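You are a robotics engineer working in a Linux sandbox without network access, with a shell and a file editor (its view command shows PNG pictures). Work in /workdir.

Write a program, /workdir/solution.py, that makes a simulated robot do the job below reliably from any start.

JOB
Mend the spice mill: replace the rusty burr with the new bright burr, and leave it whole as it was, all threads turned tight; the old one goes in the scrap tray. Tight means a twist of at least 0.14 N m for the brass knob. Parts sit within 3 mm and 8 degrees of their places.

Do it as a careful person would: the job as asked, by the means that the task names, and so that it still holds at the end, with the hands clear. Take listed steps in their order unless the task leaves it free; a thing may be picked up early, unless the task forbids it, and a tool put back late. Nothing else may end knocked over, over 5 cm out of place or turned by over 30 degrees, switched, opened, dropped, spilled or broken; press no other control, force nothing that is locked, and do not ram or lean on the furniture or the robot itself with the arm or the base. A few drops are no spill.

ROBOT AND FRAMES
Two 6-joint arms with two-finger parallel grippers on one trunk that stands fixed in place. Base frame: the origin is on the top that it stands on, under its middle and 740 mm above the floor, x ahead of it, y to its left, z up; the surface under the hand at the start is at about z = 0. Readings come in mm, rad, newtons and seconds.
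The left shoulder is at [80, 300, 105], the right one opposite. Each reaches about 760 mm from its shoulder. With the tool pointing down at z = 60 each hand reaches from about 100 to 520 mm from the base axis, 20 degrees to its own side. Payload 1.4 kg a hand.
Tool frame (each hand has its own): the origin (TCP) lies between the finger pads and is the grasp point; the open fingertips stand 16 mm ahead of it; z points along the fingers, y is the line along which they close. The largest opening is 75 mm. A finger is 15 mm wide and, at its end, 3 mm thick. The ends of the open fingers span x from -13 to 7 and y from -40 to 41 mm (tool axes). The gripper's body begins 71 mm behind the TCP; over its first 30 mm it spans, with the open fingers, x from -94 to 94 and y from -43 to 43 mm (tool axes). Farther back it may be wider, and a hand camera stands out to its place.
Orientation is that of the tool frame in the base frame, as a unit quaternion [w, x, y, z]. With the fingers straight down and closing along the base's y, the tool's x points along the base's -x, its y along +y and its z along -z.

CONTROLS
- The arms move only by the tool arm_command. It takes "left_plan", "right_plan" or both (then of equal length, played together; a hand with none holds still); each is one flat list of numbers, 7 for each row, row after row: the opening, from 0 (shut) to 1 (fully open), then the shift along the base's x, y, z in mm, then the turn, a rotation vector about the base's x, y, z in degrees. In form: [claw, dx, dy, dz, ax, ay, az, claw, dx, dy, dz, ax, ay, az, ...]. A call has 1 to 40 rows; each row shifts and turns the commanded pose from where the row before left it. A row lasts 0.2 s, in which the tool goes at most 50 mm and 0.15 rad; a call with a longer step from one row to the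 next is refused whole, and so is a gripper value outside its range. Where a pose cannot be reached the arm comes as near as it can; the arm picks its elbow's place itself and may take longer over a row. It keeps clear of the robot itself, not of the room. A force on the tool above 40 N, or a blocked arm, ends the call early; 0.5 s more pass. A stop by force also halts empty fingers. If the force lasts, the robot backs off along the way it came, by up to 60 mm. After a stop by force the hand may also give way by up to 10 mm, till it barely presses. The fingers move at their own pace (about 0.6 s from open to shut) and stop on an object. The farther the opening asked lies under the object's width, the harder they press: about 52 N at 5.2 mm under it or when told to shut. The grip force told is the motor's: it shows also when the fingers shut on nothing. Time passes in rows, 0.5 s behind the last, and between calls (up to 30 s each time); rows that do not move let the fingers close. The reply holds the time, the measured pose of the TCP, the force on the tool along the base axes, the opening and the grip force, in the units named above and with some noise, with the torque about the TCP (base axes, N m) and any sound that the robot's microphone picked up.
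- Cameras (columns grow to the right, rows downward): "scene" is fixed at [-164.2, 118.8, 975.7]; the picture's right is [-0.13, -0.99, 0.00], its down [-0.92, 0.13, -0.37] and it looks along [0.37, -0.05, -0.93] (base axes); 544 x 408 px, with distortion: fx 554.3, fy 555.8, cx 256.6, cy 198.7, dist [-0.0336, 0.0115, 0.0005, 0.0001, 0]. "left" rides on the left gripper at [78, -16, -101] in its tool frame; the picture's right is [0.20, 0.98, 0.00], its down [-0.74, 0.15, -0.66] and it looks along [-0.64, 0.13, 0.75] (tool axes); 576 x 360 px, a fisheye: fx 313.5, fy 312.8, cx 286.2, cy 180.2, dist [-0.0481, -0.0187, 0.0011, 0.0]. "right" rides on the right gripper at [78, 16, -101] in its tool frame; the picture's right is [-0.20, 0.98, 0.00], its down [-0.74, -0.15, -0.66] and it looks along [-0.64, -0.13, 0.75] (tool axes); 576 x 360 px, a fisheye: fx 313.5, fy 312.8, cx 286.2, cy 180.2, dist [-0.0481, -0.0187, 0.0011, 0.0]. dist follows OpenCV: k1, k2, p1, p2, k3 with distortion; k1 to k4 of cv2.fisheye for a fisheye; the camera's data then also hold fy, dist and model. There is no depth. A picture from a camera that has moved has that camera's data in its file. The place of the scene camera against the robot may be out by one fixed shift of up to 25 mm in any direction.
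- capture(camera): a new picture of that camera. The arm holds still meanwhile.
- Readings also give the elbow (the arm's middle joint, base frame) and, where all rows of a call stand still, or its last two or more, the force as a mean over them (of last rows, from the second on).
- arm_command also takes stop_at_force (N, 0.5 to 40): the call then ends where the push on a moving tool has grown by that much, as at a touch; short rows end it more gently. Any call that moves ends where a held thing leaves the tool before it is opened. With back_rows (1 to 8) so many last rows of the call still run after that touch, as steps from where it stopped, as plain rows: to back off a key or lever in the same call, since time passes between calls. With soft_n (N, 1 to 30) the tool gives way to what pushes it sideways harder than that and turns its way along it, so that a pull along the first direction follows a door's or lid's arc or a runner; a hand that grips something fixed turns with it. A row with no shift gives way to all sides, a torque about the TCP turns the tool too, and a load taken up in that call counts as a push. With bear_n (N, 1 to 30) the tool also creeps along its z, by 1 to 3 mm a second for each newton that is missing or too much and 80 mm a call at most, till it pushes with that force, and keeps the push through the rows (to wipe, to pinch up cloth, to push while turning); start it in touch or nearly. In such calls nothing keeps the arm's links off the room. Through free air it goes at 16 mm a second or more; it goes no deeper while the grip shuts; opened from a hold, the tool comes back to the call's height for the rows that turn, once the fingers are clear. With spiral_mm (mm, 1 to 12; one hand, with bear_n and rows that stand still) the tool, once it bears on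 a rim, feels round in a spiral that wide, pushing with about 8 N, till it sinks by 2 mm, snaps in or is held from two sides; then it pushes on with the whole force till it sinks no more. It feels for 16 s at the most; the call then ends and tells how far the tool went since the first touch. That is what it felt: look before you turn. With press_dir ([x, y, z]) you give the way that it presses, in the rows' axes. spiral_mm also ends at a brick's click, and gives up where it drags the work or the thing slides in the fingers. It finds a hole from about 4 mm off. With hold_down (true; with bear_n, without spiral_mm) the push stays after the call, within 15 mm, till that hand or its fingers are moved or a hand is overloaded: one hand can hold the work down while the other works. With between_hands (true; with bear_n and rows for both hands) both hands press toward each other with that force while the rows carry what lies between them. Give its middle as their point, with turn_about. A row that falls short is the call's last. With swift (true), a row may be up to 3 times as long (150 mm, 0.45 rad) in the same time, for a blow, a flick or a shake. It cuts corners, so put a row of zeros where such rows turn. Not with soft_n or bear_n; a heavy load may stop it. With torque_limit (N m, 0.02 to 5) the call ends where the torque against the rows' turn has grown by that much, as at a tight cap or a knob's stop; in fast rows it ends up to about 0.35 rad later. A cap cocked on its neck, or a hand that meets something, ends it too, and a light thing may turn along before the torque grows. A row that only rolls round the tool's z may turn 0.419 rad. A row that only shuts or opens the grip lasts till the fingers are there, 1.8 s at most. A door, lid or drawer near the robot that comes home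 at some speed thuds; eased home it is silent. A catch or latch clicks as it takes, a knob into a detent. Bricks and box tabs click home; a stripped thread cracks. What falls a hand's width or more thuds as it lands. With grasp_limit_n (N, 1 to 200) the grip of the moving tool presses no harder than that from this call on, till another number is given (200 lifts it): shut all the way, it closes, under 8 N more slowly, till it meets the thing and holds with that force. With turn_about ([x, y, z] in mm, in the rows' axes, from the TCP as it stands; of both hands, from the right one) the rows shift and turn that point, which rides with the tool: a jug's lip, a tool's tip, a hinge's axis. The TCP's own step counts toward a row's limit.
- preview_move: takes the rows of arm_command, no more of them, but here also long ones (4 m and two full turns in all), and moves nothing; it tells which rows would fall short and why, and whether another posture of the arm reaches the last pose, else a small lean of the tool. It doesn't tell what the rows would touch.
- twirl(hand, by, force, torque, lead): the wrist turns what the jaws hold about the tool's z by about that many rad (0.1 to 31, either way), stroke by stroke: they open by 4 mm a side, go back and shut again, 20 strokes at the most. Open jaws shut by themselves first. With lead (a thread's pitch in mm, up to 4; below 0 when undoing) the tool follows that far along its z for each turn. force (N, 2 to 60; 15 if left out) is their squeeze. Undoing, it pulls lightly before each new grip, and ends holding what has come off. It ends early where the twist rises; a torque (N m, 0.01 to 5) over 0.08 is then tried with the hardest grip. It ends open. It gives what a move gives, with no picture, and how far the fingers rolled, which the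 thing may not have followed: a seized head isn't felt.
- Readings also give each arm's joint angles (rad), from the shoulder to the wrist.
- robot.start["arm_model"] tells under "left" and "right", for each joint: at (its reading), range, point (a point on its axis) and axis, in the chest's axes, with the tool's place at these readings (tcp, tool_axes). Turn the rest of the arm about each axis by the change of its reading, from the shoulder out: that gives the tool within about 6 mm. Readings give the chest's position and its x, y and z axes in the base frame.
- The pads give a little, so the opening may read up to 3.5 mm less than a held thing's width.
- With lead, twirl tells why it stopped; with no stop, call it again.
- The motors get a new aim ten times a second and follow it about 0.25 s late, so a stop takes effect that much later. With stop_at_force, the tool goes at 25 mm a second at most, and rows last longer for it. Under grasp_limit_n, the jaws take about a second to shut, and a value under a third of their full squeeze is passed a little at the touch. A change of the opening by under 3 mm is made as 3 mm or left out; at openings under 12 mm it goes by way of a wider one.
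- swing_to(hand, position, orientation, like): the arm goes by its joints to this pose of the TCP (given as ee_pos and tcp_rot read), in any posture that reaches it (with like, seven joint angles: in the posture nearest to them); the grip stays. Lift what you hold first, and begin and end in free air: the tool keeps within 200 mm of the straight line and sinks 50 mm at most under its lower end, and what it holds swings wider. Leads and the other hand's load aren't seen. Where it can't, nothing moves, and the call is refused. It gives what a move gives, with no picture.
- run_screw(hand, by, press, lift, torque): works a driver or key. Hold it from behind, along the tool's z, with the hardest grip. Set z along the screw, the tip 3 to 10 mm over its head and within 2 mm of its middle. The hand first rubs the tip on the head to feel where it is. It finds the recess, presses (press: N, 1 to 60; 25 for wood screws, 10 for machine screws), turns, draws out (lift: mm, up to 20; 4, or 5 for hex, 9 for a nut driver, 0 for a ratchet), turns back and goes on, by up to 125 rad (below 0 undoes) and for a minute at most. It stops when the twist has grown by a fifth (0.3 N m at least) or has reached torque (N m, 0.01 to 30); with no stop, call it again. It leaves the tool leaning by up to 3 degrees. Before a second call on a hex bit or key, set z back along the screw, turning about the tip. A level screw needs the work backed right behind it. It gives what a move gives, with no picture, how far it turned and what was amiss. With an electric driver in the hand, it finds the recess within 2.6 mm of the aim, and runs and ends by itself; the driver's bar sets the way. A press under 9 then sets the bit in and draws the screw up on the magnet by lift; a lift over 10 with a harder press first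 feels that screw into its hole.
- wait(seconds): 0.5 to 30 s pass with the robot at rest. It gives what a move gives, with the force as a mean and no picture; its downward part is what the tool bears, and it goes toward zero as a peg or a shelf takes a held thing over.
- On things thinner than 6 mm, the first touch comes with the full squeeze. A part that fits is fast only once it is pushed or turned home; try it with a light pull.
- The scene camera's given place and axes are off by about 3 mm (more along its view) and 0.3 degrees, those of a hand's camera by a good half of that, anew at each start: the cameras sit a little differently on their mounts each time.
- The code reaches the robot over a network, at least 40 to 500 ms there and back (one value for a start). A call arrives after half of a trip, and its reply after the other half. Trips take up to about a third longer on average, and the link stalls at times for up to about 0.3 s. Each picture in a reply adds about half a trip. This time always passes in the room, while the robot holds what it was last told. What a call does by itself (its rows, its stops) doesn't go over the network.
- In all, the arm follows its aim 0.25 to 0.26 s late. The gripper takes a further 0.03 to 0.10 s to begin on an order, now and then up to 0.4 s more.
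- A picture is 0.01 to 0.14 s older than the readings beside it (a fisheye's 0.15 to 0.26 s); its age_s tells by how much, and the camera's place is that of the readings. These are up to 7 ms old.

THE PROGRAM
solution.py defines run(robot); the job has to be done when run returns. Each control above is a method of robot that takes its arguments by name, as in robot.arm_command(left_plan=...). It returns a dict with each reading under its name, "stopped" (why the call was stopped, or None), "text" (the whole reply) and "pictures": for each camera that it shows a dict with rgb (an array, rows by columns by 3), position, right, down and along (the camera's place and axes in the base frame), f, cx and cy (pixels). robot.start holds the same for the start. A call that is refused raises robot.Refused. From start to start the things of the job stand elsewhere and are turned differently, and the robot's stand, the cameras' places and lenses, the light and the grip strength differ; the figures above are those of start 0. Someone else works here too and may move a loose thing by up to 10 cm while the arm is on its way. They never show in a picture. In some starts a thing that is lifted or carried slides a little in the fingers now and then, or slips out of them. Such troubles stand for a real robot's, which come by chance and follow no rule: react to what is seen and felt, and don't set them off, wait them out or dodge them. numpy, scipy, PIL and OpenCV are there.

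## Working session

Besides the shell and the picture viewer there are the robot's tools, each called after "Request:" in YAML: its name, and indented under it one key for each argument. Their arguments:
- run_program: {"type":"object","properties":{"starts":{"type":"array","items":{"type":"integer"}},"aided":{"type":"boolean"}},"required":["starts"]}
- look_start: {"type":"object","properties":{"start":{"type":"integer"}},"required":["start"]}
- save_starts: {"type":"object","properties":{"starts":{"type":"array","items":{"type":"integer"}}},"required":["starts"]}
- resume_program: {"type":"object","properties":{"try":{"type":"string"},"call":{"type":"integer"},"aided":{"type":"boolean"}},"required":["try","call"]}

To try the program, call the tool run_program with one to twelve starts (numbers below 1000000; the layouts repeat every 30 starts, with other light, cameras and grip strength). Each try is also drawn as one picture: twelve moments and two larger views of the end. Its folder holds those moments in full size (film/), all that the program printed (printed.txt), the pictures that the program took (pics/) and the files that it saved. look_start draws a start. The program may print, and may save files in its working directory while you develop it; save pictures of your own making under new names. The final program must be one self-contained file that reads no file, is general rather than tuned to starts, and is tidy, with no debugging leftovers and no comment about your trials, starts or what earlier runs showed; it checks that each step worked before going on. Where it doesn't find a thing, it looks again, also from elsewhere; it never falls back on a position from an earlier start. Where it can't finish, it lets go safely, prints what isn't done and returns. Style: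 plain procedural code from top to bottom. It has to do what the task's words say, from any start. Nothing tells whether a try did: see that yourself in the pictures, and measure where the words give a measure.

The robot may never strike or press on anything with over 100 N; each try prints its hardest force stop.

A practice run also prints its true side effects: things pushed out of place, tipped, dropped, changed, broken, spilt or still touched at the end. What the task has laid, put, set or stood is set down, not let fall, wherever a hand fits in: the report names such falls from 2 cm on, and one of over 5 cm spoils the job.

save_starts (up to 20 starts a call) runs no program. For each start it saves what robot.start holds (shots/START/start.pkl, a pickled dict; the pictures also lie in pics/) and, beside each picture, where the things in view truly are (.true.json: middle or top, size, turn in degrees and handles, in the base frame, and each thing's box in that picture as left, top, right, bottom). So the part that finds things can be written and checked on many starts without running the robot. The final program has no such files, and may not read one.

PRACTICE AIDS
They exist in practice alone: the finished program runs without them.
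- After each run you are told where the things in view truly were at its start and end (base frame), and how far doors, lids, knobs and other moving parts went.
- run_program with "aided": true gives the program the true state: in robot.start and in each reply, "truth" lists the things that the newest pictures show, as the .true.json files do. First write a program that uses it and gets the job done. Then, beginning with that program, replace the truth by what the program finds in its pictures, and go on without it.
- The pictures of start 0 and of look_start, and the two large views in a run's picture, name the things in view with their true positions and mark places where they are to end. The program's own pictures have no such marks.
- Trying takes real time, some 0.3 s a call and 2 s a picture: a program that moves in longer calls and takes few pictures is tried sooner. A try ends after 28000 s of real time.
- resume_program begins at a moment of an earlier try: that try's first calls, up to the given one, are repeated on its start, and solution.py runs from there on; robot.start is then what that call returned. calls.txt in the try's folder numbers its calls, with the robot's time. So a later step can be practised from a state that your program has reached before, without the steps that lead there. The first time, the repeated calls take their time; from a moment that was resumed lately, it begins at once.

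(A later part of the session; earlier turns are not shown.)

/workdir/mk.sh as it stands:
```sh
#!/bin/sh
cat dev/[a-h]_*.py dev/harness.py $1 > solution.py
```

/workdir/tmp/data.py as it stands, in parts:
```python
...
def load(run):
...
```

```bash
cd /workdir && cat dev/g_hand.py dev/h_job.py dev/harness.py
```

```text
# ---------------------------------------------------------------- taking things and setting them down

def relocate(job, thing, view):
    """Corrects a loose thing's frame by a close picture; tells whether the thing is about where it was noted."""
    others = placed(MILL, job.mill) + standing_about(job, [thing])
    if thing is job.things.bright:
        T = spot_bore(job, view)
        if T is None:
            return False
        found = square_yaw(view, T, others)
        found.T = found.T @ spin(90 * round(wrap(heading(thing.T[:3, 0]) - heading(found.T[:3, 0])) / 90))
    else:
        T = slide(view, thing.parts, thing.T, 24, others + view.hidden)[0]
        T[:3, 3] = at_height(view, pixels(view, T[:3, 3]), thing.T[2, 3])[0]
        found = fit(view, thing.parts, T, (6, 6, 3, 0.5, 0.5, 8), (8, 6, 4, 2, 2), others)
    if found.support < 0.45 or found.count < 25:
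        return False
    thing.T = found.T
    return True


def in_hand_look(job, arm):
    """Measures how the load sits in the fingers, where it may have slid."""
    view, thing = look(arm), arm.load
    reaches = (8, 6, 4, 2, 2, 2) if thing.parts[0][1] else (2, 2, 2, 2)
    tries = []
    for sunk, swung in [(0, 0)] + [(z, a) for z in (-3, 0, 3, 6, 10) for a in (-16, -8, 0, 8, 16)]:
        T = shift(z=-sunk) @ view.tool @ frame(rot([0, np.radians(swung), 0])) @ thing.in_hand
        tries.append(fit(view, thing.parts, T, (3, 3, 3, 3, 3, 6), reaches))
        if tries[0].support > 0.8:
            break
    found = max(tries, key=lambda one: one.support * min(one.count, 0.8 * tries[0].count + 1))
    if found.support > 0.5:
        thing.in_hand = inv(view.tool) @ found.T
    return found


def foot(arm):
    """The frame of the thing in the hand."""
    return pose(arm) @ arm.load.in_hand


def holder(job, thing):
    return next((arm for arm in job.arms if arm.load is thing), None)


def close_on(arm, thing, width, force=200):
    set_opening(arm, 0, grasp_limit_n=force)
    if abs(arm.gap - width) > 6:
        set_opening(arm, width + 20)
        raise Trouble(f"the fingers did not close on the {thing.name}")


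def take_hold(arm, thing):
    thing.in_hand, thing.width, arm.load = inv(pose(arm)) @ thing.T, arm.gap, thing


def pick(job, thing, leans, serves, arms=None):
    """Takes a thing in such a way that serves(arm, in_hand) holds; gives the arm."""
    for _ in range(5):
        if thing.T is None:
            find(job, thing)
        grasp, noted = choose_grasp(job, thing, leans, serves, arms), thing.T
        if grasp is None:
            raise Trouble(f"no hand can take the {thing.name} as it stands")
        arm = grasp.arm
        set_opening(arm, grasp.width + 20)
        go(job, arm, backed(noted @ inv(grasp.in_hand)), give=13)
        view = look(arm)
        if thing.mounted:
            sight_mill(job, view)
        elif not relocate(job, thing, view):
            thing.T, thing.last_seen = None, noted[:3, 3]
            continue
        change = difference(noted, thing.T)
        if thing.mounted or np.linalg.norm(change[:3]) < 12 and np.linalg.norm(change[3:]) < 0.25:
            G = thing.T @ inv(grasp.in_hand)
            move(arm, G @ shift(z=-24), within=1.2)
            push(arm, [(G, 0 * UP, 6)])
            relax(arm)
            close_on(arm, thing, grasp.width)
            take_hold(arm, thing)
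            return arm
    raise Trouble(f"the {thing.name} is not where it was seen")


def lift(arm, rise):
    """Draws the load straight up."""
    start = pose(arm)
    for pull in (0.5, 4, 8):
        push(arm, [(shift(z=rise) @ start, pull * UP, int(rise / 7) + 2)])
        if pose(arm)[2, 3] > start[2, 3] + rise - 7:
            arm.load.mounted = False
            return
    raise Trouble(f"the {arm.load.name} does not come up")


def lower(arm, T):
    """Lowers the load to T, or a little farther, till it rests; gives its height above T."""
    for depth in (1, 6, 11):
        goal = shift(z=-depth) @ T @ inv(arm.load.in_hand)
        push(arm, [(goal, 0 * UP, int((pose(arm)[2, 3] - goal[2, 3]) / 6) + 3), (goal, -3 * UP, 2)])
        if pose(arm)[2, 3] - pose(arm, arm.q + arm.lead)[2, 3] > 2.5:
            break
    relax(arm)
    return foot(arm)[2, 3] - T[2, 3]


def let_go(arm):
    thing = arm.load
    thing.T, arm.load = foot(arm), None
    set_opening(arm, thing.width + 20)
    move(arm, backed(pose(arm)), stride=12, give=30)


def set_down(job, arm, T):
    """Stands the load at T and checks that it has stayed there."""
    thing = arm.load
    go(job, arm, shift(z=28) @ T @ inv(thing.in_hand), give=12)
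    in_hand_look(job, arm)
    move(arm, shift(z=14) @ T @ inv(thing.in_hand), within=2, give=15)
    if lower(arm, T) > 10:
        lift(arm, 30)
        raise Trouble(f"something is in the way of the {thing.name}")
    let_go(arm)
    if not relocate(job, thing, look(arm)):
        thing.T, thing.last_seen = None, T[:3, 3]


def place_for(job, arm, thing, in_hand):
    near = thing.T[:3, 3]
    return choose_place(job, arm, thing, in_hand, free_spots(job, arm, thing, near))


def park(job, arm):
    T = place_for(job, arm, arm.load, arm.load.in_hand)
    if T is None:
        raise Trouble(f"there is no free place for the {arm.load.name}")
    set_down(job, arm, T)


# ---------------------------------------------------------------- the knob and its thread

PITCH, STROKE, THREAD_START = 1.25, 100.0, 122.0
KNOB_IN_HAND = inv(tool_pose((0, 0, 19), 0))
OFFSETS = [(0, 0), (0, 0), (2.5, 0), (-1.3, 2.2), (-1.3, -2.2), (-2.5, 0), (1.3, 2.2), (1.3, -2.2)]


def nearest_arm(job):
    return min(job.arms, key=lambda arm: distance(arm, job.mill[:3, 3]))


def turning(job, in_hand, z, first, last, pitch=0.0):
    """Tool frames that turn a thing about the mill's axis from yaw first to yaw last."""
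    yaws = np.linspace(first, last, int(abs(last - first) / 7.5) + 2)[1:]
    return [on_mill(job, z + pitch * (yaw - first) / 360, yaw) @ inv(in_hand) for yaw in yaws]


def regrip(job, arm, yaw, force):
    """Turns the open fingers round the knob to yaw and shuts them on it."""
    knob, ahead = job.things.knob, facing(arm, job.mill[:3, 3])
    now = ahead + wrap(heading(-pose(arm)[:3, 0]) - ahead)
    if abs(now - yaw) > 20:
        follow(arm, within_reach(arm, trace(arm, turning(job, KNOB_IN_HAND, knob.T[2, 3], now, yaw))))
    move(arm, on_mill(job, knob.T[2, 3], yaw) @ inv(KNOB_IN_HAND), within=1.5, stride=10)
    close_on(arm, knob, 30, force)


def reach_knob(job, arm, yaw):
    set_opening(arm, 44)
    go(job, arm, on_mill(job, job.things.knob.T[2, 3] + 32, yaw) @ inv(KNOB_IN_HAND), give=20)
    sight_mill(job, look(arm))


def comes_up(arm):
    """Pulls lightly; tells whether what the fingers hold has come along."""
    start = pose(arm)
    push(arm, [(shift(z=3) @ start, 2.5 * UP, 4)])
    return pose(arm)[2, 3] - start[2, 3] > 3.5


def unscrew_knob(job):
    knob = job.things.knob
    if knob.T is None:
        find(job, knob)
    if knob.mounted:
        arm = nearest_arm(job)
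        ahead = facing(arm, job.mill[:3, 3])
        reach_knob(job, arm, ahead - STROKE)
        for _ in range(20):
            regrip(job, arm, ahead - STROKE, 200)
            z = knob.T[2, 3]
            push(arm, [(T, 1.0 * UP, 1) for T in turning(job, KNOB_IN_HAND, z, ahead - STROKE, ahead + STROKE, PITCH)])
            knob.T = on_mill(job, min(z + PITCH * STROKE / 180, THREAD_START))
            if pose(arm)[2, 3] > z + 19 + 5 or comes_up(arm):
                knob.T, knob.mounted = pose(arm) @ KNOB_IN_HAND, False
                take_hold(arm, knob)
                move(arm, shift(z=12) @ pose(arm), stride=5, give=20)
                break
            relax(arm)
            set_opening(arm, 44)
        else:
            raise Trouble("the knob does not come off")
    if holder(job, knob):
        park(job, holder(job, knob))


def start_thread(job, arm):
    """Sets the held knob on the shaft and turns it till the thread holds it."""
    knob, ahead = arm.load, facing(arm, job.mill[:3, 3])
    first, last = ahead + STROKE, ahead - STROKE
    go(job, arm, on_mill(job, 145, first) @ inv(KNOB_IN_HAND), give=20)
    sight_mill(job, look(arm))
    for offset in OFFSETS:
        in_hand_look(job, arm)
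        upright = frame(KNOB_IN_HAND[:3, :3], knob.in_hand[:3, 3])
        aside = shift(*offset)
        move(arm, aside @ on_mill(job, SHAFT_TIP + 5, first) @ inv(upright), within=0.8)
        touch = aside @ on_mill(job, SHAFT_TIP - 0.5, first) @ inv(upright)
        push(arm, [(touch, -3 * UP, 5), (touch, -3 * UP, 2)])
        z = foot(arm)[2, 3]
        push(arm, [(aside @ T, -3 * UP, 1) for T in turning(job, upright, z, first, last, PITCH)])
        relax(arm)
        if not comes_up(arm):
            relax(arm)
            knob.T, knob.mounted, arm.load = on_mill(job, THREAD_START - 0.7), True, None
            set_opening(arm, 44)
            return
        move(arm, on_mill(job, SHAFT_TIP + 10, last) @ inv(upright), stride=6, give=20)
        follow(arm, within_reach(arm, trace(arm, turning(job, upright, SHAFT_TIP + 10, last, first), give=20)))
    park(job, arm)
    raise Trouble("the knob does not catch its thread")


def tighten(job, arm):
    """Turns the knob on in small steps; tells whether the twist has grown to well above what is asked."""
    regrip(job, arm, facing(arm, job.mill[:3, 3]) + 60, 200)
    twists = []
    while len(twists) < 24 and not (len(twists) > 2 and min(twists[-2:]) > 0.42):
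        send(arm, [[0, 0, 0, 0, 0, 0, -1.25]] * 2 + still(arm, 2))
        twists.append(arm.twist)
    set_opening(arm, 44)
    return len(twists) < 24 or max(twists) > 0.5


def fit_knob(job):
    knob, arm = job.things.knob, nearest_arm(job)
    ahead = facing(arm, job.mill[:3, 3])
    if not knob.mounted:
        if arm.load is None:
            pick(job, knob, (0,), lambda *_: True, [arm])
            lift(arm, 25)
        start_thread(job, arm)
    else:
        reach_knob(job, arm, ahead + STROKE)
    for _ in range(24):
        regrip(job, arm, ahead + STROKE, 10)
        z = knob.T[2, 3]
        frames = turning(job, KNOB_IN_HAND, z, ahead + STROKE, ahead - STROKE, PITCH)
        stopped = push(arm, [(T, 0 * UP, 1) for T in frames], torque_limit=0.15)
        relax(arm)
        set_opening(arm, 44)
        knob.T = on_mill(job, max(z - PITCH * STROKE / 180, KNOB_SEAT))
        if (stopped and z < KNOB_SEAT + 2.5 or z <= KNOB_SEAT) and tighten(job, arm):
            knob.T = on_mill(job, KNOB_SEAT)
            move(arm, backed(pose(arm)), stride=12, give=40)
            return
    raise Trouble("the knob does not get tight")


# ---------------------------------------------------------------- crank and burrs

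def take_off_crank(job):
    crank = job.things.crank
    if crank.T is None:
        find(job, crank)
    if crank.mounted and not holder(job, crank):
        pick(job, crank, (0, 10, 20, 30),
             lambda arm, in_hand: can_lift(job, arm, in_hand, heading(crank.T[:3, 0]), CRANK_SEAT, SHAFT_TIP + 16))
    arm = holder(job, crank)
    if arm:
        lift(arm, max(SHAFT_TIP + 14 - foot(arm)[2, 3], 0))
        park(job, arm)


def scrap_rusty_burr(job):
    rusty = job.things.rusty
    find_tray(job)

    def place(arm, in_hand):
        return choose_place(job, arm, rusty, in_hand, [(0, job.tray[:3, 3] + TRAY_FLOOR * UP)])

    def serves(arm, in_hand):
        return can_lift(job, arm, in_hand, heading(rusty.T[:3, 0]), BURR_SEAT, SHAFT_TIP + 18) and place(arm, in_hand) is not None

    arm = holder(job, rusty) or pick(job, rusty, (20, 15, 25, 30, 35), serves)
    if rusty.mounted:
        lift(arm, SHAFT_TIP + 16 - foot(arm)[2, 3])
    T = place(arm, rusty.in_hand)
    if T is None:
        raise Trouble("the hand cannot get to the tray")
    set_down(job, arm, T)


def seen_on_mill(job, thing):
    """Looks at a burr on the shaft from two sides; gives its height and yaw, or None if it is not there."""
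    views, found = [], []
    top = [apply(on_mill(job, z, yaw), (25, 0, 0)) for z in (80, 120) for yaw in range(0, 360, 90)]
    for _ in range(4):
        views.append(look_at(job, top, 130, 330, [nearest_arm(job)], unlike=views)[0])
        sight_mill(job, views[-1])
        one = square_yaw(views[-1], on_mill(job, BURR_SEAT), placed(MILL[:1] + SHAFT, job.mill))
        found += [one.T] * (one.support > 0.5)
        if len(found) == 2:
            yaws = [wrap(heading(T[:3, 0]) - job.crank_yaw, 90) for T in found]
            if abs(yaws[0] - yaws[1]) < 5:
                return on_mill(job, np.mean([T[2, 3] for T in found]), job.crank_yaw + np.mean(yaws))
            found.pop(0)
    return None


def fit_burr(job):
    burr = job.things.bright

    def yaws(arm, in_hand):
        return [yaw for yaw in job.crank_yaw + np.arange(0, 360, 90) if can_lift(job, arm, in_hand, yaw, BURR_SEAT, SHAFT_TIP + 20)]

    if not burr.mounted:
        arm = holder(job, burr)
        if arm is None:
            arm = pick(job, burr, (18, 12, 24, 30, 36), yaws)
            lift(arm, 25)
        yaw = min(yaws(arm, burr.in_hand) or [job.crank_yaw],
                  key=lambda yaw: awkwardness(arm, on_mill(job, 0, yaw) @ inv(burr.in_hand)))

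        def at(z, offset=(0, 0)):
            return shift(*offset) @ on_mill(job, z, yaw) @ inv(burr.in_hand)

        go(job, arm, at(SHAFT_TIP + 22) @ shift(30, 0, -15), give=15)
        sight_mill(job, look(arm))
        for offset in OFFSETS:
            move(arm, at(SHAFT_TIP + 14), within=3)
            in_hand_look(job, arm)
            move(arm, at(SHAFT_TIP + 6, offset), within=0.7)
            push(arm, [(at(SHAFT_TIP - 4, offset), -1 * UP, 5), (at(SHAFT_TIP - 7, offset), -2 * UP, 3)])
            if foot(arm)[2, 3] < SHAFT_TIP - 6:
                break
        else:
            move(arm, at(SHAFT_TIP + 14))
            park(job, arm)
            raise Trouble("the bright burr does not go onto the shaft")
        if not -7 < lower(arm, on_mill(job, BURR_SEAT, yaw)) < 10:
            lift(arm, SHAFT_TIP + 16 - foot(arm)[2, 3])
            raise Trouble("the bright burr does not reach its seat")
        let_go(arm)
        burr.T, burr.mounted = on_mill(job, BURR_SEAT, yaw), True
    T = seen_on_mill(job, burr)
    if T is None or abs(T[2, 3] - BURR_SEAT) > 3:
        raise Trouble("the bright burr is not seen in its seat")
    burr.T = on_mill(job, BURR_SEAT, heading(T[:3, 0]))


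def fit_crank(job):
    """Dips one corner of the crank's eye beside the burr's square, draws it against the square and levels it."""
    crank, square_at = job.things.crank, heading(job.things.bright.T[:3, 0])
    arm = holder(job, crank)
    if arm is None:
        arm = pick(job, crank, (0, 10, 20, 30),
                   lambda arm, in_hand: can_lift(job, arm, in_hand, square_at, CRANK_SEAT, SHAFT_TIP + 16))
        lift(arm, 25)
    sx, sy = np.where(apply(inv(on_mill(job, 0, square_at)), arm.points[0])[:2] > 0, 1, -1)

    def at(z, yaw, out=0.0, dip=0.0):
        return on_mill(job, z, yaw) @ frame(rot(np.radians([-sy * dip, sx * dip, 0])), (sx * out, sy * out, 0)) @ inv(crank.in_hand)

    go(job, arm, at(SHAFT_TIP + 22, square_at), give=15)
    sight_mill(job, look(arm))
    for yaw in square_at + np.array([0, 0, 3, -3, 6, -6]):
        move(arm, at(SHAFT_TIP + 10, yaw), within=3)
        in_hand_look(job, arm)
        move(arm, at(SHAFT_TIP + 6, yaw, 1, 8), within=1.5)
        move(arm, at(SHAFT_TIP - 2, yaw, 2.3, 8), within=1)
        inward = spin(yaw)[:3, :3] @ unit(np.array([-sx, -sy, 0]))
        push(arm, [(at(113.5, yaw, 2.3, 8), -3 * UP, 4), (at(113.5, yaw, 2.3, 8), -4 * UP, 2),
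                   (at(112, yaw, -1.2, 8), 5 * inward - 4 * UP, 8), (at(107, yaw, -1, 4), 3 * inward - 5 * UP, 6),
                   (at(CRANK_SEAT, yaw), -6 * UP, 6)])
        if foot(arm)[2, 3] < CRANK_SEAT + 4:
            break
        push(arm, [(shift(z=12) @ pose(arm), 0 * UP, 4)])
    else:
        move(arm, at(SHAFT_TIP + 14, square_at))
        park(job, arm)
        raise Trouble("the crank does not go onto the burr's square")
    z = foot(arm)[2, 3]
    push(arm, [(T, -3 * UP, 2) for T in turning(job, crank.in_hand, z, heading(foot(arm)[:3, 0]), job.crank_yaw)])
    relax(arm)
    let_go(arm)
    crank.T, crank.mounted = on_mill(job, CRANK_SEAT, job.crank_yaw), True


# ---------------------------------------------------------------- the job

def new_job(robot):
    return SimpleNamespace(robot=robot, arms=[new_arm(robot, side) for side in ("left", "right")], things=new_things(),
                           mill=None, tray=None, crank_yaw=None, sightings=[], unknown=[])


def survey(job):
    views = find_mill(job) + study_mill(job)
    find_tray(job, views)
    find(job, job.things.bright, views)
    job.unknown = []


def make_safe(job):
    for arm in job.arms:
        if not arm.resting:
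            relax(arm)
            if arm.load is None:
                set_opening(arm, max(arm.gap, 50))


def attempt(job, step):
    for _ in range(5):
        try:
            return step(job)
        except Trouble as trouble:
            print(f"{trouble}; trying again")
            make_safe(job)
    raise Trouble(step.__name__)


def run(robot):
    job = new_job(robot)
    for arm in job.arms:
        wake(arm)
    for step in (survey, unscrew_knob, take_off_crank, scrap_rusty_burr, fit_burr, fit_crank, fit_knob):
        attempt(job, step)
    for arm in job.arms:
        rest(job, arm)


# ---- development harness
import pickle, time, traceback
np.set_printoptions(suppress=True, linewidth=200, precision=2)
LOG=[]; DBG=open('dbg.txt','w'); VIEWS=[]; STATE={}; TAP=None; JOB=None
def dbg(*a): print(*a,file=DBG); DBG.flush()
class Tap:
    def __init__(s,robot): s._r=robot; s.start=robot.start; s.Refused=robot.Refused; s.n=0; s.truth={}; s.t=0; s._t(robot.start)
    def _t(s,r):
        s.t=r.get('time_s',s.t)
        for t in r.get('truth') or []:
            if 'centre' in t: s.truth[t['name']]=t
    def __getattr__(s,name):
        f=getattr(s._r,name)
        def g(**kw):
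            r=f(**kw); s.n+=1; s._t(r); LOG.append((name,kw,{k:v for k,v in r.items() if k!='pictures'}))
            if r.get('stopped'): dbg(f'   #{s.n} STOP',r['stopped'][:110])
            return r
        return g
def ang(T):
    a=Rotation.from_matrix(T[:3,:3]@np.diag([-1.,1,-1])).as_euler('ZYX',degrees=True); return np.round([a[0],-a[1],a[2]],1)
def fmt(x):
    if isinstance(x,np.ndarray) and x.shape==(4,4): return f"<{x[0,3]:.1f} {x[1,3]:.1f} {x[2,3]:.1f} y{heading(x[:3,0]):.1f} t{tilt(x):.1f}>"
    if isinstance(x,SimpleNamespace):
        if hasattr(x,'support'): return f"fit{fmt(x.T)} s{x.support:.2f} n{x.count}"
        if hasattr(x,'lens'): return f"view{getattr(x,'n','')}"
        if hasattr(x,'cost'): return f"{x.arm.side} cost {x.cost:.1f} H{fmt(x.in_hand)}"
        return getattr(x,'name',None) or getattr(x,'side','')
    if isinstance(x,(float,np.floating)): return f"{x:.2f}"
    if isinstance(x,(tuple,list)): return '('+' '.join(fmt(i) for i in x[:4])+')'
    if isinstance(x,np.ndarray): return str(x) if x.size<7 else ''
    return getattr(x,'__name__',str(x))
def truth(name):
    t=[v for k,v in TAP.truth.items() if name.split()[0] in k and name.split()[-1] in k]
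    return f"TRUE {t[0]['centre']} y{t[0]['yaw']} t{t[0]['tilt']}" if t else ''
DEPTH=[0]
def traced(name,enter=False):
    f=globals().get(name)
    if f is None: return
    def g(*a,**k):
        head=f"{name}({' '.join(fmt(x) for x in a if fmt(x))[:70]})"
        if enter: dbg(' '*DEPTH[0]+f"#{TAP.n} t{TAP.t:.0f} > {head}")
        DEPTH[0]+=1
        try: r=f(*a,**k)
        except Trouble as e: dbg(' '*DEPTH[0]+f"#{TAP.n} {name} TROUBLE {e}"); raise
        finally: DEPTH[0]-=1
        th=[x for x in a if isinstance(x,SimpleNamespace) and hasattr(x,'grips')]
        if not enter or r is not None: dbg(' '*DEPTH[0]+f"#{TAP.n} {head if not enter else '< '+name} = {fmt(r)}",truth(th[0].name) if th else '')
        return r
    globals()[name]=g
_look=look
def look(arm):
    v=_look(arm); v.n=len(VIEWS)
    VIEWS.append(dict(tag=f'#{TAP.n}',side=arm.side,pic=v.lens,tool=v.tool,q=v.q,mount=arm.mount,gap=arm.gap,truth=dict(TAP.truth),state=snapshot())); return v
def snapshot():
    if JOB is None: return None
    return dict(arms=[{k:(v.name if k=='load' and v else v) for k,v in vars(a).items() if k not in('robot','reply','open_view','lookouts','cameras')} for a in JOB.arms],
        things={n:{k:v for k,v in vars(t).items() if k in('T','mounted','last_seen','in_hand','width')} for n,t in vars(JOB.things).items()},
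        job={k:v for k,v in vars(JOB).items() if k not in('robot','arms','things','sightings')},sightings=[(s[0].side,*s[1:]) for s in JOB.sightings])
def restore(robot,run,call=None,view=None):
    V=pickle.load(open(f'/workdir/runs/{run}/views.pkl','rb')); st=V[view]['state'] if call is None else pickle.load(open(f'/workdir/runs/{run}/state.pkl','rb'))[call]
    start=pickle.load(open(f'/workdir/runs/{run}/log.pkl','rb'))[0]
    job=new_job(SimpleNamespace(start=start)); vars(job).update(st['job'])
    for n,t in st['things'].items(): vars(getattr(job.things,n)).update(t)
    for a,d in zip(job.arms,st['arms']):
        vars(a).update(d); a.robot=robot; a.load=next((t for t in vars(job.things).values() if t.name==d['load']),None)
        w=[v for v in V if v['side']==a.side][0]; a.open_view=new_view(w['pic'],w['tool']@w['mount'],placed(gripper(w['gap']),w['tool']))
        if call is not None: plan_lookouts(a); take_reading(a,robot.start)
    job.sightings=[(job.arms[s[0]=='right'],*s[1:]) for s in st['sightings']]
    return job
def checkpoint(tag): STATE[TAP.n]=snapshot(); dbg(f'== {tag} at call {TAP.n}')
_new_job=new_job
def new_job(robot):
    global JOB; JOB=_new_job(robot); return JOB
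for _n in 'find_mill study_mill find_tray find pick set_down unscrew_knob take_off_crank scrap_rusty_burr fit_burr fit_crank fit_knob start_thread tighten stand_up fetch make_safe inspect'.split(): traced(_n,True)
for _n in 'sight_mill spot_tray spot_bore spot_thing square_yaw choose_grasp choose_place relocate in_hand_look foot lower seen_on_mill'.split(): traced(_n)
_attempt=globals().get('attempt')
def attempt(job,step,*a): checkpoint(step.__name__); return _attempt(job,step,*a)
_run=globals().get('run')
def run(robot):
    global TAP; TAP=Tap(robot)
    try: (globals().get('main') or _run)(TAP)
    except Exception: dbg(traceback.format_exc()); print(traceback.format_exc()[-200:])
    finally:
        dbg('END',TAP.n,TAP.t,'cpu',time.process_time())
        pickle.dump((robot.start,LOG),open('log.pkl','wb')); pickle.dump(VIEWS,open('views.pkl','wb')); pickle.dump(STATE,open('state.pkl','wb'))
def overlay(view,items,sc=1.5):
    im=cv2.resize((255*(view.rgb[:,:,::-1]/255)**.7).astype(np.uint8),None,fx=sc,fy=sc,interpolation=cv2.INTER_CUBIC)
    for shape,T in items:
        for p in outline(view,shape,T,view.hidden,3).uv: cv2.circle(im,tuple(((p+.5)*sc).astype(int)),1,(0,255,0),-1)
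    return im
```

```bash
cd /workdir && cat tmp/mock.py && cat tmp/vm.py && cat tmp/core.py && ./mk.sh && ls runs | tail -5
```

```text
# kinematic mock: python3 tmp/mock.py start  (runs solution.py with perfect arms and the start's pictures)
import sys,pickle,os,json,glob,numpy as np,copy
sys.path.insert(0,'/workdir'); sys.path.insert(0,'/workdir/tmp')
import solution as S
from lay import layouts
class Mock:
    class Refused(Exception): pass
    def __init__(s,n):
        s.start=pickle.load(open(f'/workdir/shots/{n}/start.pkl','rb')); s.start['truth']=list(layouts()[n%30].values())
        s.arms={k:S.new_arm(s,k) for k in('left','right')}; s.cmd={k:S.pose(a) for k,a in s.arms.items()}
    def reply(s):
        r=dict(s.start); r['pictures']={}
        for k,a in s.arms.items():
            T=S.pose(a); x,y,z,w=S.Rotation.from_matrix(T[:3,:3]).as_quat(); r[k+'_ee_pos']=T[:3,3]; r[k+'_tcp_rot']=[w,x,y,z]; r[k+'_joint angles']=np.insert(a.q,2,0); r[k+'_finger_gap']=a.gap
        r['stopped']=None
        return r
    def arm_command(s,**kw):
        for k,a in s.arms.items():
            for row in np.array(kw.get(k+'_plan',[])).reshape(-1,7):
                s.cmd[k]=S.displaced(s.cmd[k],np.r_[row[1:4],np.radians(row[4:])]); q=S.inverse(a,s.cmd[k],a.q); a.q=a.q if q is None else q; a.gap=row[0]*75
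        return s.reply()
    def capture(s,camera):
        r=s.reply(); p=dict(s.start['pictures'][camera])
        if camera=='scene': r['pictures']={camera:p}; return r
        C=S.pose(s.arms[camera])@S.CAMERA_MOUNT[camera]
        p.update(position=C[:3,3],right=C[:3,0],down=C[:3,1],along=C[:3,2]); r['pictures']={camera:p}; return r
os.makedirs('/tmp/mock',exist_ok=True); os.chdir('/tmp/mock')
S.DBG=sys.stdout
S.run(Mock(int(sys.argv[1])))
import pickle,sys,cv2,numpy as np
# vm.py run cols scale gamma crop idx...
V=pickle.load(open(sys.argv[1]+'/views.pkl','rb')); cols=int(sys.argv[2]); sc=float(sys.argv[3]); g=float(sys.argv[4]); c=[int(x) for x in sys.argv[5].split(',')]
ims=[]
for i in map(int,sys.argv[6:]):
    im=cv2.resize((255*(V[i]['pic']['rgb'][c[1]:c[3],c[0]:c[2],::-1]/255)**g).astype(np.uint8),None,fx=sc,fy=sc,interpolation=cv2.INTER_CUBIC)
    cv2.putText(im,f"{i} {V[i]['tag']} {V[i]['side'][0]}",(3,14),0,.5,(0,255,255)); ims.append(im)
while len(ims)%cols: ims.append(np.zeros_like(ims[0]))
cv2.imwrite('tmp/m.png',np.vstack([np.hstack(ims[i:i+cols]) for i in range(0,len(ims),cols)]))
import glob, pickle
exec(''.join(open(f).read() for f in sorted(glob.glob('/workdir/dev/[a-f]_*.py'))))
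np.set_printoptions(suppress=True, linewidth=200, precision=2)
def fake(start): return SimpleNamespace(start=start)
022_start26
022_start5
022_start8
023_start4
024_start4
```

Request:
run_program:
  starts: [4]
  aided: true

```text
start 4: the program ran to its end; ended at 877 s after 341 calls; force stops 0; side effects: none; picture: runs/025_start4/film.png
truly, at the start (base frame, mm): bright burr middle [207.0, 135.0, 36.0], turned -97.0 degrees; mill crank middle [235.0, -5.0, 123.0], turned -90.0 degrees; brass knob middle [235.0, 30.0, 124.0], turned -90.0 degrees; rusty burr middle [235.0, 30.0, 78.0], turned -90.0 degrees; scrap tray top [185.0, -91.0, 4.0], turned -140.0 degrees; mill leaflet middle [562.0, 23.0, 133.0], turned -78.0 degrees; scrap tray middle [185.0, -91.0, 13.0], turned -140.0 degrees
truly, at the end (base frame, mm): bright burr middle [236.0, 30.0, 78.0], turned -95.0 degrees; mill crank middle [270.0, 27.0, 123.0], turned -5.0 degrees; brass knob middle [235.0, 30.0, 124.0], turned -140.0 degrees; rusty burr middle [185.0, -79.0, 40.0], turned -11.0 degrees; scrap tray top [185.0, -91.0, 4.0], turned -140.0 degrees; scrap tray middle [185.0, -91.0, 13.0], turned -140.0 degrees
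```

```bash
cd /workdir && cat runs/025_start4/printed.txt; cut -c1-200 runs/025_start4/dbg.txt
```

```text
== survey at call 6
#6 t10 > find_mill()
 #16 sight_mill(view2 36) = True 
 #16 sight_mill(view3 36) = True 
 #16 sight_mill(view4 36) = True 
 #16 sight_mill(view5 36) = True 
#16 < find_mill = (view2 view3 view4 view5) 
#16 t39 > study_mill()
 #18 sight_mill(view6 30) = True 
 #20 sight_mill(view7 30) = True 
 #22 sight_mill(view8 30) = True 
 #25 sight_mill(view9 30) = True 
 #27 sight_mill(view10 30) = True 
 #30 sight_mill(view11 30) = True 
#30 < study_mill = (view6 view7 view8 view9) 
#30 t73 > find_tray((view2 view3 view4 view5))
 #30 spot_tray(view11) = None 
 #30 spot_tray(view10) = None 
 #30 spot_tray(view9) = None 
 #30 spot_tray(view8) = <174.0 -98.0 0.0 y40.0 t0.0> 
 #33 spot_tray(view12) = <174.0 -106.0 0.0 y40.0 t0.0> 
#33 t88 > find(bright burr (view2 view3 view4 view5))
 #33 spot_bore(view11) = <200.0 134.0 0.0 y0.0 t0.0> 
 #36 spot_bore(view13) = <195.0 131.0 0.0 y0.0 t0.0> 
 #36 square_yaw(view13 <195.0 131.0 0.0 y0.0 t0.0> (   )) = fit<193.9 131.1 -0.2 y-0.0 t0.8> s0.61 n201 
== g at call 36
#36 t96 > unscrew_knob()
 #39 sight_mill(view14) = True 
 #117 choose_place(left knob <0.0 0.0 19.0 y-180.0 t180.0> ((2.34 [100.  60.   0.]) (2.77) = <240.0 280.0 0.0 y-66.3 t0.0> TRUE [232.0, 34.0, 159.0] y-52.0 t1
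 #117 t330 > set_down(left <240.0 280.0 0.0 y-66.3 t0.0>)
  #119 in_hand_look(left) = fit<240.1 282.3 35.2 y-67.1 t1.5> s0.72 n195 
   #122 foot(left) = <237.1 281.4 3.9 y-66.2 t0.4> 
  #122 lower(left <240.0 280.0 0.0 y-66.3 t0.0>) = 3.90 
  #122 foot(left) = <237.1 281.4 3.9 y-66.2 t0.4> 
  #125 relocate(knob view16) = True TRUE [245.0, 286.0, 10.0] y-166.0 t0
== g at call 125
#125 t348 > take_off_crank()
 #125 t348 > pick(crank (0 10 20 30) <lambda>)
  #125 choose_grasp(crank (0 10 20 30) <lambda> None) = left cost 2.9 H<0.0 0.0 16.5 y-180.0 t180.0> TRUE [266.0, 47.0, 123.0] y31.0 t5
  #128 sight_mill(view17) = True 
 #133 < pick = left TRUE [269.0, 29.0, 123.0] y-1.0 t3
 #133 foot(left) = <226.1 25.4 104.0 y-91.4 t0.0> 
 #134 choose_place(left crank <-7.8 -2.2 21.7 y-179.9 t178.1> ((2.38 [100.  60.   0.]) (2) = <220.0 400.0 0.0 y61.9 t0.0> TRUE [270.0, 27.0, 155.0] y-1.0 t3
 #134 t363 > set_down(left <220.0 400.0 0.0 y61.9 t0.0>)
  #136 in_hand_look(left) = fit<213.9 396.4 22.8 y62.5 t2.8> s0.63 n177 
   #142 foot(left) = <219.5 401.1 0.1 y62.3 t0.3> 
  #142 lower(left <220.0 400.0 0.0 y61.9 t0.0>) = 0.08 
  #142 foot(left) = <219.5 401.1 0.1 y62.3 t0.3> 
  #145 relocate(crank view19) = True TRUE [193.0, 421.0, 21.0] y154.0 t0
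== g at call 145
#145 t384 > scrap_rusty_burr()
 #145 t384 > find_tray()
  #148 spot_tray(view20) = <164.0 -104.0 0.0 y36.0 t0.0> 
  #150 spot_tray(view21) = <172.0 -94.0 0.0 y36.0 t0.0> 
 #150 t400 > pick(rusty burr (20 15 25 30) serves)
   #150 choose_place(left rusty burr <16.4 0.0 45.1 y-147.0 t160.0> ((0 [172. -94.   4.]))) = <172.0 -94.0 4.0 y-105.5 t0.0> TRUE [234.0, 30.0, 78.0] y-1.0 t0
  #150 choose_grasp(rusty burr (20 15 25 30) serves None) = left cost 2.1 H<16.4 0.0 45.1 y-147.0 t160.0> TRUE [234.0, 30.0, 78.0] y-1.0 t0
  #153 sight_mill(view22) = True 
 #158 < pick = left TRUE [236.0, 30.0, 78.0] y7.0 t0
 #158 foot(left) = <226.3 26.1 42.0 y-91.5 t0.0> 
 #159 choose_place(left rusty burr <15.3 1.1 42.5 y-146.9 t159.8> ((0 [172. -94.   4.]))) = <172.0 -94.0 4.0 y-105.5 t0.0> TRUE [235.0, 34.0, 169.0] y8.0 t1
 #159 t418 > set_down(left <172.0 -94.0 4.0 y-105.5 t0.0>)
  #161 in_hand_look(left) = fit<171.9 -86.2 16.4 y-101.1 t3.2> s0.62 n217 
   #164 foot(left) = <172.3 -84.9 6.0 y-105.4 t0.5> 
  #164 lower(left <172.0 -94.0 4.0 y-105.5 t0.0>) = 2.01 
  #164 foot(left) = <172.3 -84.9 6.0 y-105.4 t0.5> 
  #167 relocate(rusty burr view24) = True TRUE [185.0, -79.0, 40.0] y-11.0 t0
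== g at call 167
#167 t430 > fit_burr()
 #167 t430 > pick(bright burr (18 12 24 30) yaws)
  #167 choose_grasp(bright burr (18 12 24 30) yaws None) = left cost 1.1 H<14.8 0.0 45.7 y104.3 t162.0> TRUE [207.0, 135.0, 36.0] y-97.0 t0
   #170 spot_bore(view25) = <198.0 130.0 0.0 y0.0 t0.0> 
   #170 square_yaw(view25 <198.0 130.0 0.0 y0.0 t0.0> (   )) = fit<199.3 127.9 -2.6 y-10.0 t0.4> s0.77 n236 
  #170 relocate(bright burr view25) = True TRUE [207.0, 135.0, 36.0] y-97.0 t0
 #175 < pick = left TRUE [208.0, 136.0, 36.0] y-104.0 t0
 #178 sight_mill(view26) = True 
 #180 in_hand_look(left) = fit<224.3 26.8 136.8 y-2.2 t1.8> s0.60 n248 
 #184 foot(left) = <226.7 26.9 125.7 y-1.2 t1.5> 
 #187 in_hand_look(left) = fit<225.1 27.5 138.6 y-6.8 t0.1> s0.64 n245 
 #192 foot(left) = <227.1 26.3 125.3 y-1.0 t1.1> 
 #195 in_hand_look(left) = fit<227.1 29.2 135.0 y-1.6 t1.1> s0.66 n242 
 #198 foot(left) = <228.8 25.0 111.7 y-1.5 t0.2> 
  #200 foot(left) = <228.3 21.4 42.4 y-0.4 t1.6> 
 #200 lower(left <226.4 26.1 42.0 y-1.2 t0.0>) = 0.38 
 #200 foot(left) = <228.3 21.4 42.4 y-0.4 t1.6> 
  #205 sight_mill(view30) = True 
  #205 square_yaw(view30 <226.5 25.6 42.0 y0.0 t0.0> ( )) = fit<226.4 25.6 41.2 y2.6 t0.4> s0.64 n208 
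  #207 sight_mill(view31) = True 
  #207 square_yaw(view31 <226.4 25.6 42.0 y0.0 t0.0> ( )) = fit<226.5 25.7 41.2 y86.9 t0.3> s0.84 n153 
  #209 sight_mill(view32) = True 
  #209 square_yaw(view32 <226.0 23.6 42.0 y0.0 t0.0> ( )) = fit<226.1 23.0 40.6 y0.9 t0.7> s0.83 n178 
 #209 seen_on_mill(bright burr) = <226.0 23.6 40.9 y-91.1 t0.0> TRUE [236.0, 30.0, 78.0] y-88.0 t0
== g at call 209
#209 t502 > fit_crank()
 #209 t502 > pick(crank (0 10 20 30) <lambda>)
  #209 choose_grasp(crank (0 10 20 30) <lambda> None) = left cost 0.6 H<0.0 0.0 16.2 y180.0 t179.6> TRUE [193.0, 421.0, 21.0] y154.0 t0
  #212 relocate(crank view33) = True TRUE [193.0, 421.0, 21.0] y154.0 t0
 #217 < pick = left TRUE [189.0, 422.0, 21.0] y154.0 t0
 #220 sight_mill(view34) = True 
 #222 in_hand_look(left) = fit<230.9 24.5 133.1 y-92.5 t1.6> s0.53 n202 
 #227 foot(left) = <229.1 17.2 113.2 y-91.6 t3.3> 
 #230 in_hand_look(left) = fit<225.1 24.8 133.7 y-89.5 t0.9> s0.63 n195 
 #235 foot(left) = <227.4 19.8 102.6 y-91.3 t1.3> 
 #235 foot(left) = <227.4 19.8 102.6 y-91.3 t1.3> 
 #235 foot(left) = <227.4 19.8 102.6 y-91.3 t1.3> 
 #237 foot(left) = <228.5 20.2 103.2 y-91.3 t1.3> 
== g at call 239
#239 t562 > fit_knob()
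 #239 t562 > pick(knob (0) <lambda> (left))
  #239 choose_grasp(knob (0) <lambda> (left)) = left cost 0.5 H<0.1 0.1 16.4 y-110.3 t179.4> TRUE [245.0, 286.0, 10.0] y-166.0 t0
  #242 relocate(knob view37) = True TRUE [245.0, 286.0, 10.0] y-166.0 t0
 #249 < pick = left TRUE [245.0, 288.0, 10.0] y-165.0 t0
 #250 t580 > start_thread(left)
  #252 sight_mill(view38) = True 
  #253 in_hand_look(left) = fit<224.6 26.2 147.9 y-29.7 t2.2> s0.85 n191 
  #259 foot(left) = <225.8 22.6 126.4 y-29.9 t1.9> 
   #325 STOP stopped in row 13 (left hand): the torque grew by the amount asked; the commanded pose is now the measured one
 #327 t852 > tighten(left)
 #338 < tighten = True 
END 341 876.6 cpu 15.63022936
```

View /workdir/runs/025_start4/film.png

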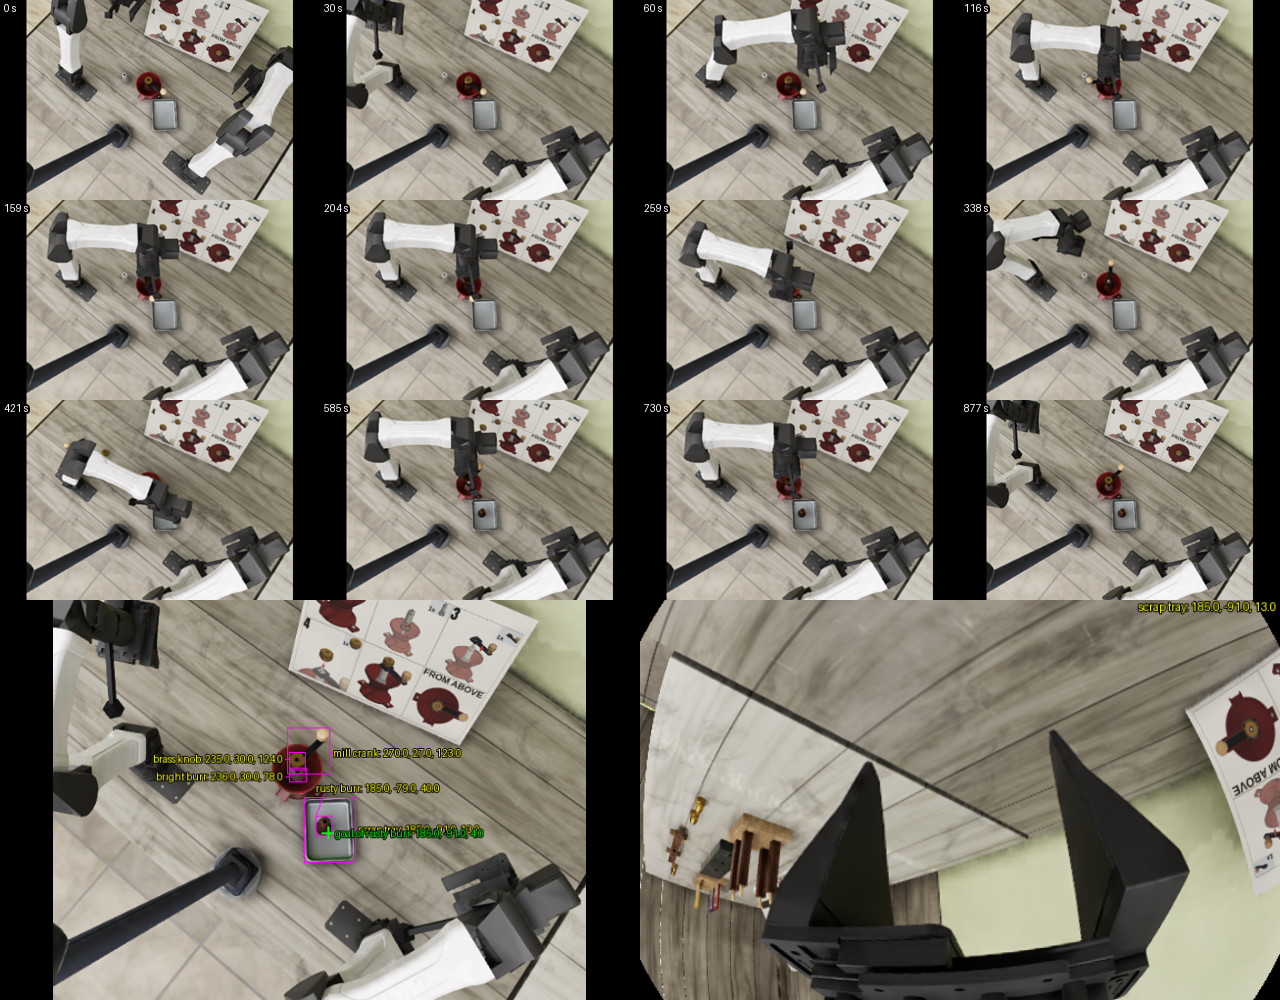

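```bash
cd /workdir && cat > tmp/tl.py <<'EOF'
# tl.py run first last name... : truth over calls
import pickle,sys,numpy as np
from scipy.spatial.transform import Rotation as R
st,L=pickle.load(open(f'/workdir/runs/{sys.argv[1]}/log.pkl','rb'))
for i,(n,kw,r) in enumerate(L):
    if int(sys.argv[2])<=i+1<=int(sys.argv[3]):
        side='left' if 'left_plan' in kw or kw.get('camera')=='left' else 'right'
        s=f"{i+1} {n[:3]} {side[0]}"
        if side+'_ee_pos' in r:
            w,x,y,z=r[side+'_tcp_rot']; a=R.from_matrix(R.from_quat([x,y,z,w]).as_matrix()@np.diag([-1.,1,-1])).as_euler('ZYX',degrees=True)
            s+=f" t{r['time_s']:.0f} {np.round(r[side+'_ee_pos']).astype(int)} y{a[0]:.0f} l{-a[1]:.0f} g{r[side+'_finger_gap']:.1f} tz{r[side+'_wrist_torque'][2]:.2f}"
        for t in r.get('truth') or []:
            if any(k in t['name'] for k in sys.argv[4:]) and 'centre' in t: s+=f" | {t['name'].split()[-1 if 'burr' not in t['name'] else 0]} {[round(c) for c in t['centre']]} y{t['yaw']:.0f} t{t['tilt']}"
        print(s)
EOF
python3 tmp/tl.py 025_start4 37 118 crank knob | cut -c1-150 | awk 'NR<26 || NR%4==0'
```

```text
37 arm l t98 [217 188 149] y-8 l-1 g44.0 tz-0.10 | crank [235, -5, 123] y-90 t4 | knob [235, 30, 124] y-90 t0
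38 arm l t105 [237  24 168] y-159 l-1 g44.0 tz0.04 | crank [235, -5, 123] y-90 t4 | knob [235, 30, 124] y-90 t0
39 cap l | crank [235, -5, 123] y-90 t4 | knob [235, 30, 124] y-90 t0
40 arm l t107 [235  24 131] y-159 l-2 g44.0 tz-0.04 | crank [236, -5, 123] y-90 t4 | knob [235, 30, 124] y-90 t0
41 arm l t108 [238  21 132] y-158 l-2 g44.0 tz-0.11 | crank [236, -5, 123] y-90 t4 | knob [235, 30, 124] y-90 t0
42 arm l t110 [238  23 132] y-158 l-2 g28.8 tz-0.05 | crank [251, -1, 123] y-63 t4 | knob [235, 30, 124] y-90 t0
43 arm l t116 [234  25 129] y39 l2 g29.1 tz-0.09 | crank [214, 58, 123] y129 t4 | knob [235, 30, 125] y108 t0
44 arm l t118 [232  25 129] y40 l2 g29.1 tz-0.03 | crank [213, 58, 123] y130 t5 | knob [235, 30, 125] y109 t0
45 arm l t119 [232  26 129] y40 l2 g29.4 tz-0.04 | crank [212, 57, 123] y131 t5 | knob [235, 30, 125] y110 t0
46 arm l t121 [232  25 129] y40 l2 g44.5 tz-0.01 | crank [212, 57, 123] y131 t4 | knob [235, 30, 125] y110 t0
47 arm l t128 [237  18 133] y-158 l-1 g44.5 tz0.03 | crank [213, 57, 123] y131 t4 | knob [235, 30, 125] y110 t0
48 arm l t129 [237  19 135] y-159 l-1 g44.5 tz0.06 | crank [213, 57, 123] y130 t4 | knob [235, 30, 125] y110 t0
49 arm l t131 [237  23 136] y-159 l-2 g44.5 tz-0.04 | crank [213, 57, 123] y130 t4 | knob [235, 30, 125] y110 t0
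50 arm l t132 [237  23 136] y-159 l-2 g29.1 tz-0.05 | crank [214, 59, 123] y126 t5 | knob [235, 30, 125] y110 t0
51 arm l t139 [235  26 133] y40 l2 g29.1 tz-0.10 | crank [212, 3, 123] y-129 t5 | knob [235, 30, 126] y-52 t0
52 arm l t140 [234  27 133] y40 l2 g29.4 tz-0.03 | crank [212, 3, 123] y-129 t5 | knob [235, 30, 126] y-52 t0
53 arm l t142 [234  27 133] y40 l2 g29.4 tz-0.03 | crank [212, 3, 123] y-129 t5 | knob [235, 30, 126] y-52 t0
54 arm l t143 [234  26 133] y40 l2 g44.5 tz0.01 | crank [212, 3, 123] y-129 t4 | knob [235, 30, 126] y-52 t0
55 arm l t150 [240  24 137] y-159 l-3 g44.5 tz0.09 | crank [212, 3, 123] y-129 t4 | knob [235, 30, 126] y-52 t0
56 arm l t152 [236  22 138] y-159 l-2 g44.5 tz-0.05 | crank [212, 3, 123] y-129 t4 | knob [235, 30, 126] y-52 t0
57 arm l t153 [235  23 138] y-159 l-2 g28.6 tz-0.04 | crank [212, 3, 123] y-129 t4 | knob [235, 30, 126] y-52 t0
58 arm l t160 [236  26 135] y40 l2 g28.6 tz-0.11 | crank [212, 3, 123] y-129 t4 | knob [235, 30, 127] y147 t0
59 arm l t161 [234  27 136] y40 l2 g28.6 tz-0.04 | crank [212, 3, 123] y-129 t4 | knob [235, 30, 127] y147 t0
60 arm l t162 [234  27 135] y40 l2 g28.6 tz-0.05 | crank [212, 3, 123] y-129 t4 | knob [235, 30, 127] y147 t0
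61 arm l t165 [234  26 135] y40 l2 g43.7 tz0.05 | crank [212, 3, 123] y-129 t4 | knob [235, 30, 127] y147 t0
64 arm l t175 [236  22 138] y-159 l-2 g43.7 tz-0.10 | crank [212, 3, 123] y-129 t4 | knob [235, 30, 127] y147 t0
68 arm l t185 [234  27 135] y40 l2 g29.1 tz-0.04 | crank [212, 3, 123] y-129 t4 | knob [235, 30, 127] y-13 t0
72 arm l t197 [236  23 141] y-159 l-2 g44.2 tz-0.07 | crank [212, 3, 123] y-129 t4 | knob [235, 30, 127] y-13 t0
76 arm l t207 [235  28 138] y41 l2 g28.8 tz-0.07 | crank [212, 3, 123] y-129 t4 | knob [235, 30, 128] y-175 t0
80 arm l t219 [236  24 136] y-159 l-2 g28.6 tz-0.07 | crank [200, 22, 123] y-165 t5 | knob [235, 30, 128] y-174 t0
84 arm l t230 [234  26 133] y40 l2 g44.5 tz0.00 | crank [266, 47, 123] y31 t5 | knob [235, 30, 129] y26 t0
88 arm l t246 [235  28 136] y41 l2 g29.1 tz-0.07 | crank [266, 47, 123] y31 t5 | knob [235, 30, 129] y-133 t0
92 arm l t257 [235  24 140] y-159 l-2 g44.2 tz0.07 | crank [266, 47, 123] y31 t5 | knob [235, 30, 129] y-133 t0
96 arm l t268 [235  28 137] y41 l2 g28.8 tz-0.06 | crank [266, 47, 123] y31 t5 | knob [235, 30, 130] y66 t0
100 arm l t280 [236  23 140] y-159 l-2 g28.6 tz-0.11 | crank [266, 47, 123] y31 t5 | knob [235, 30, 130] y66 t0
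104 arm l t290 [233  31 138] y41 l3 g44.5 tz-0.07 | crank [266, 47, 123] y31 t5 | knob [235, 30, 131] y-94 t0
108 arm l t306 [237  28 138] y41 l2 g29.1 tz-0.10 | crank [266, 47, 123] y31 t5 | knob [235, 30, 131] y107 t0
112 arm l t318 [234  24 140] y-159 l-2 g44.0 tz0.04 | crank [266, 47, 123] y31 t5 | knob [235, 30, 131] y107 t0
116 arm l t329 [234  28 150] y41 l1 g29.1 tz-0.06 | crank [266, 47, 123] y31 t5 | knob [234, 31, 144] y-53 t1
```

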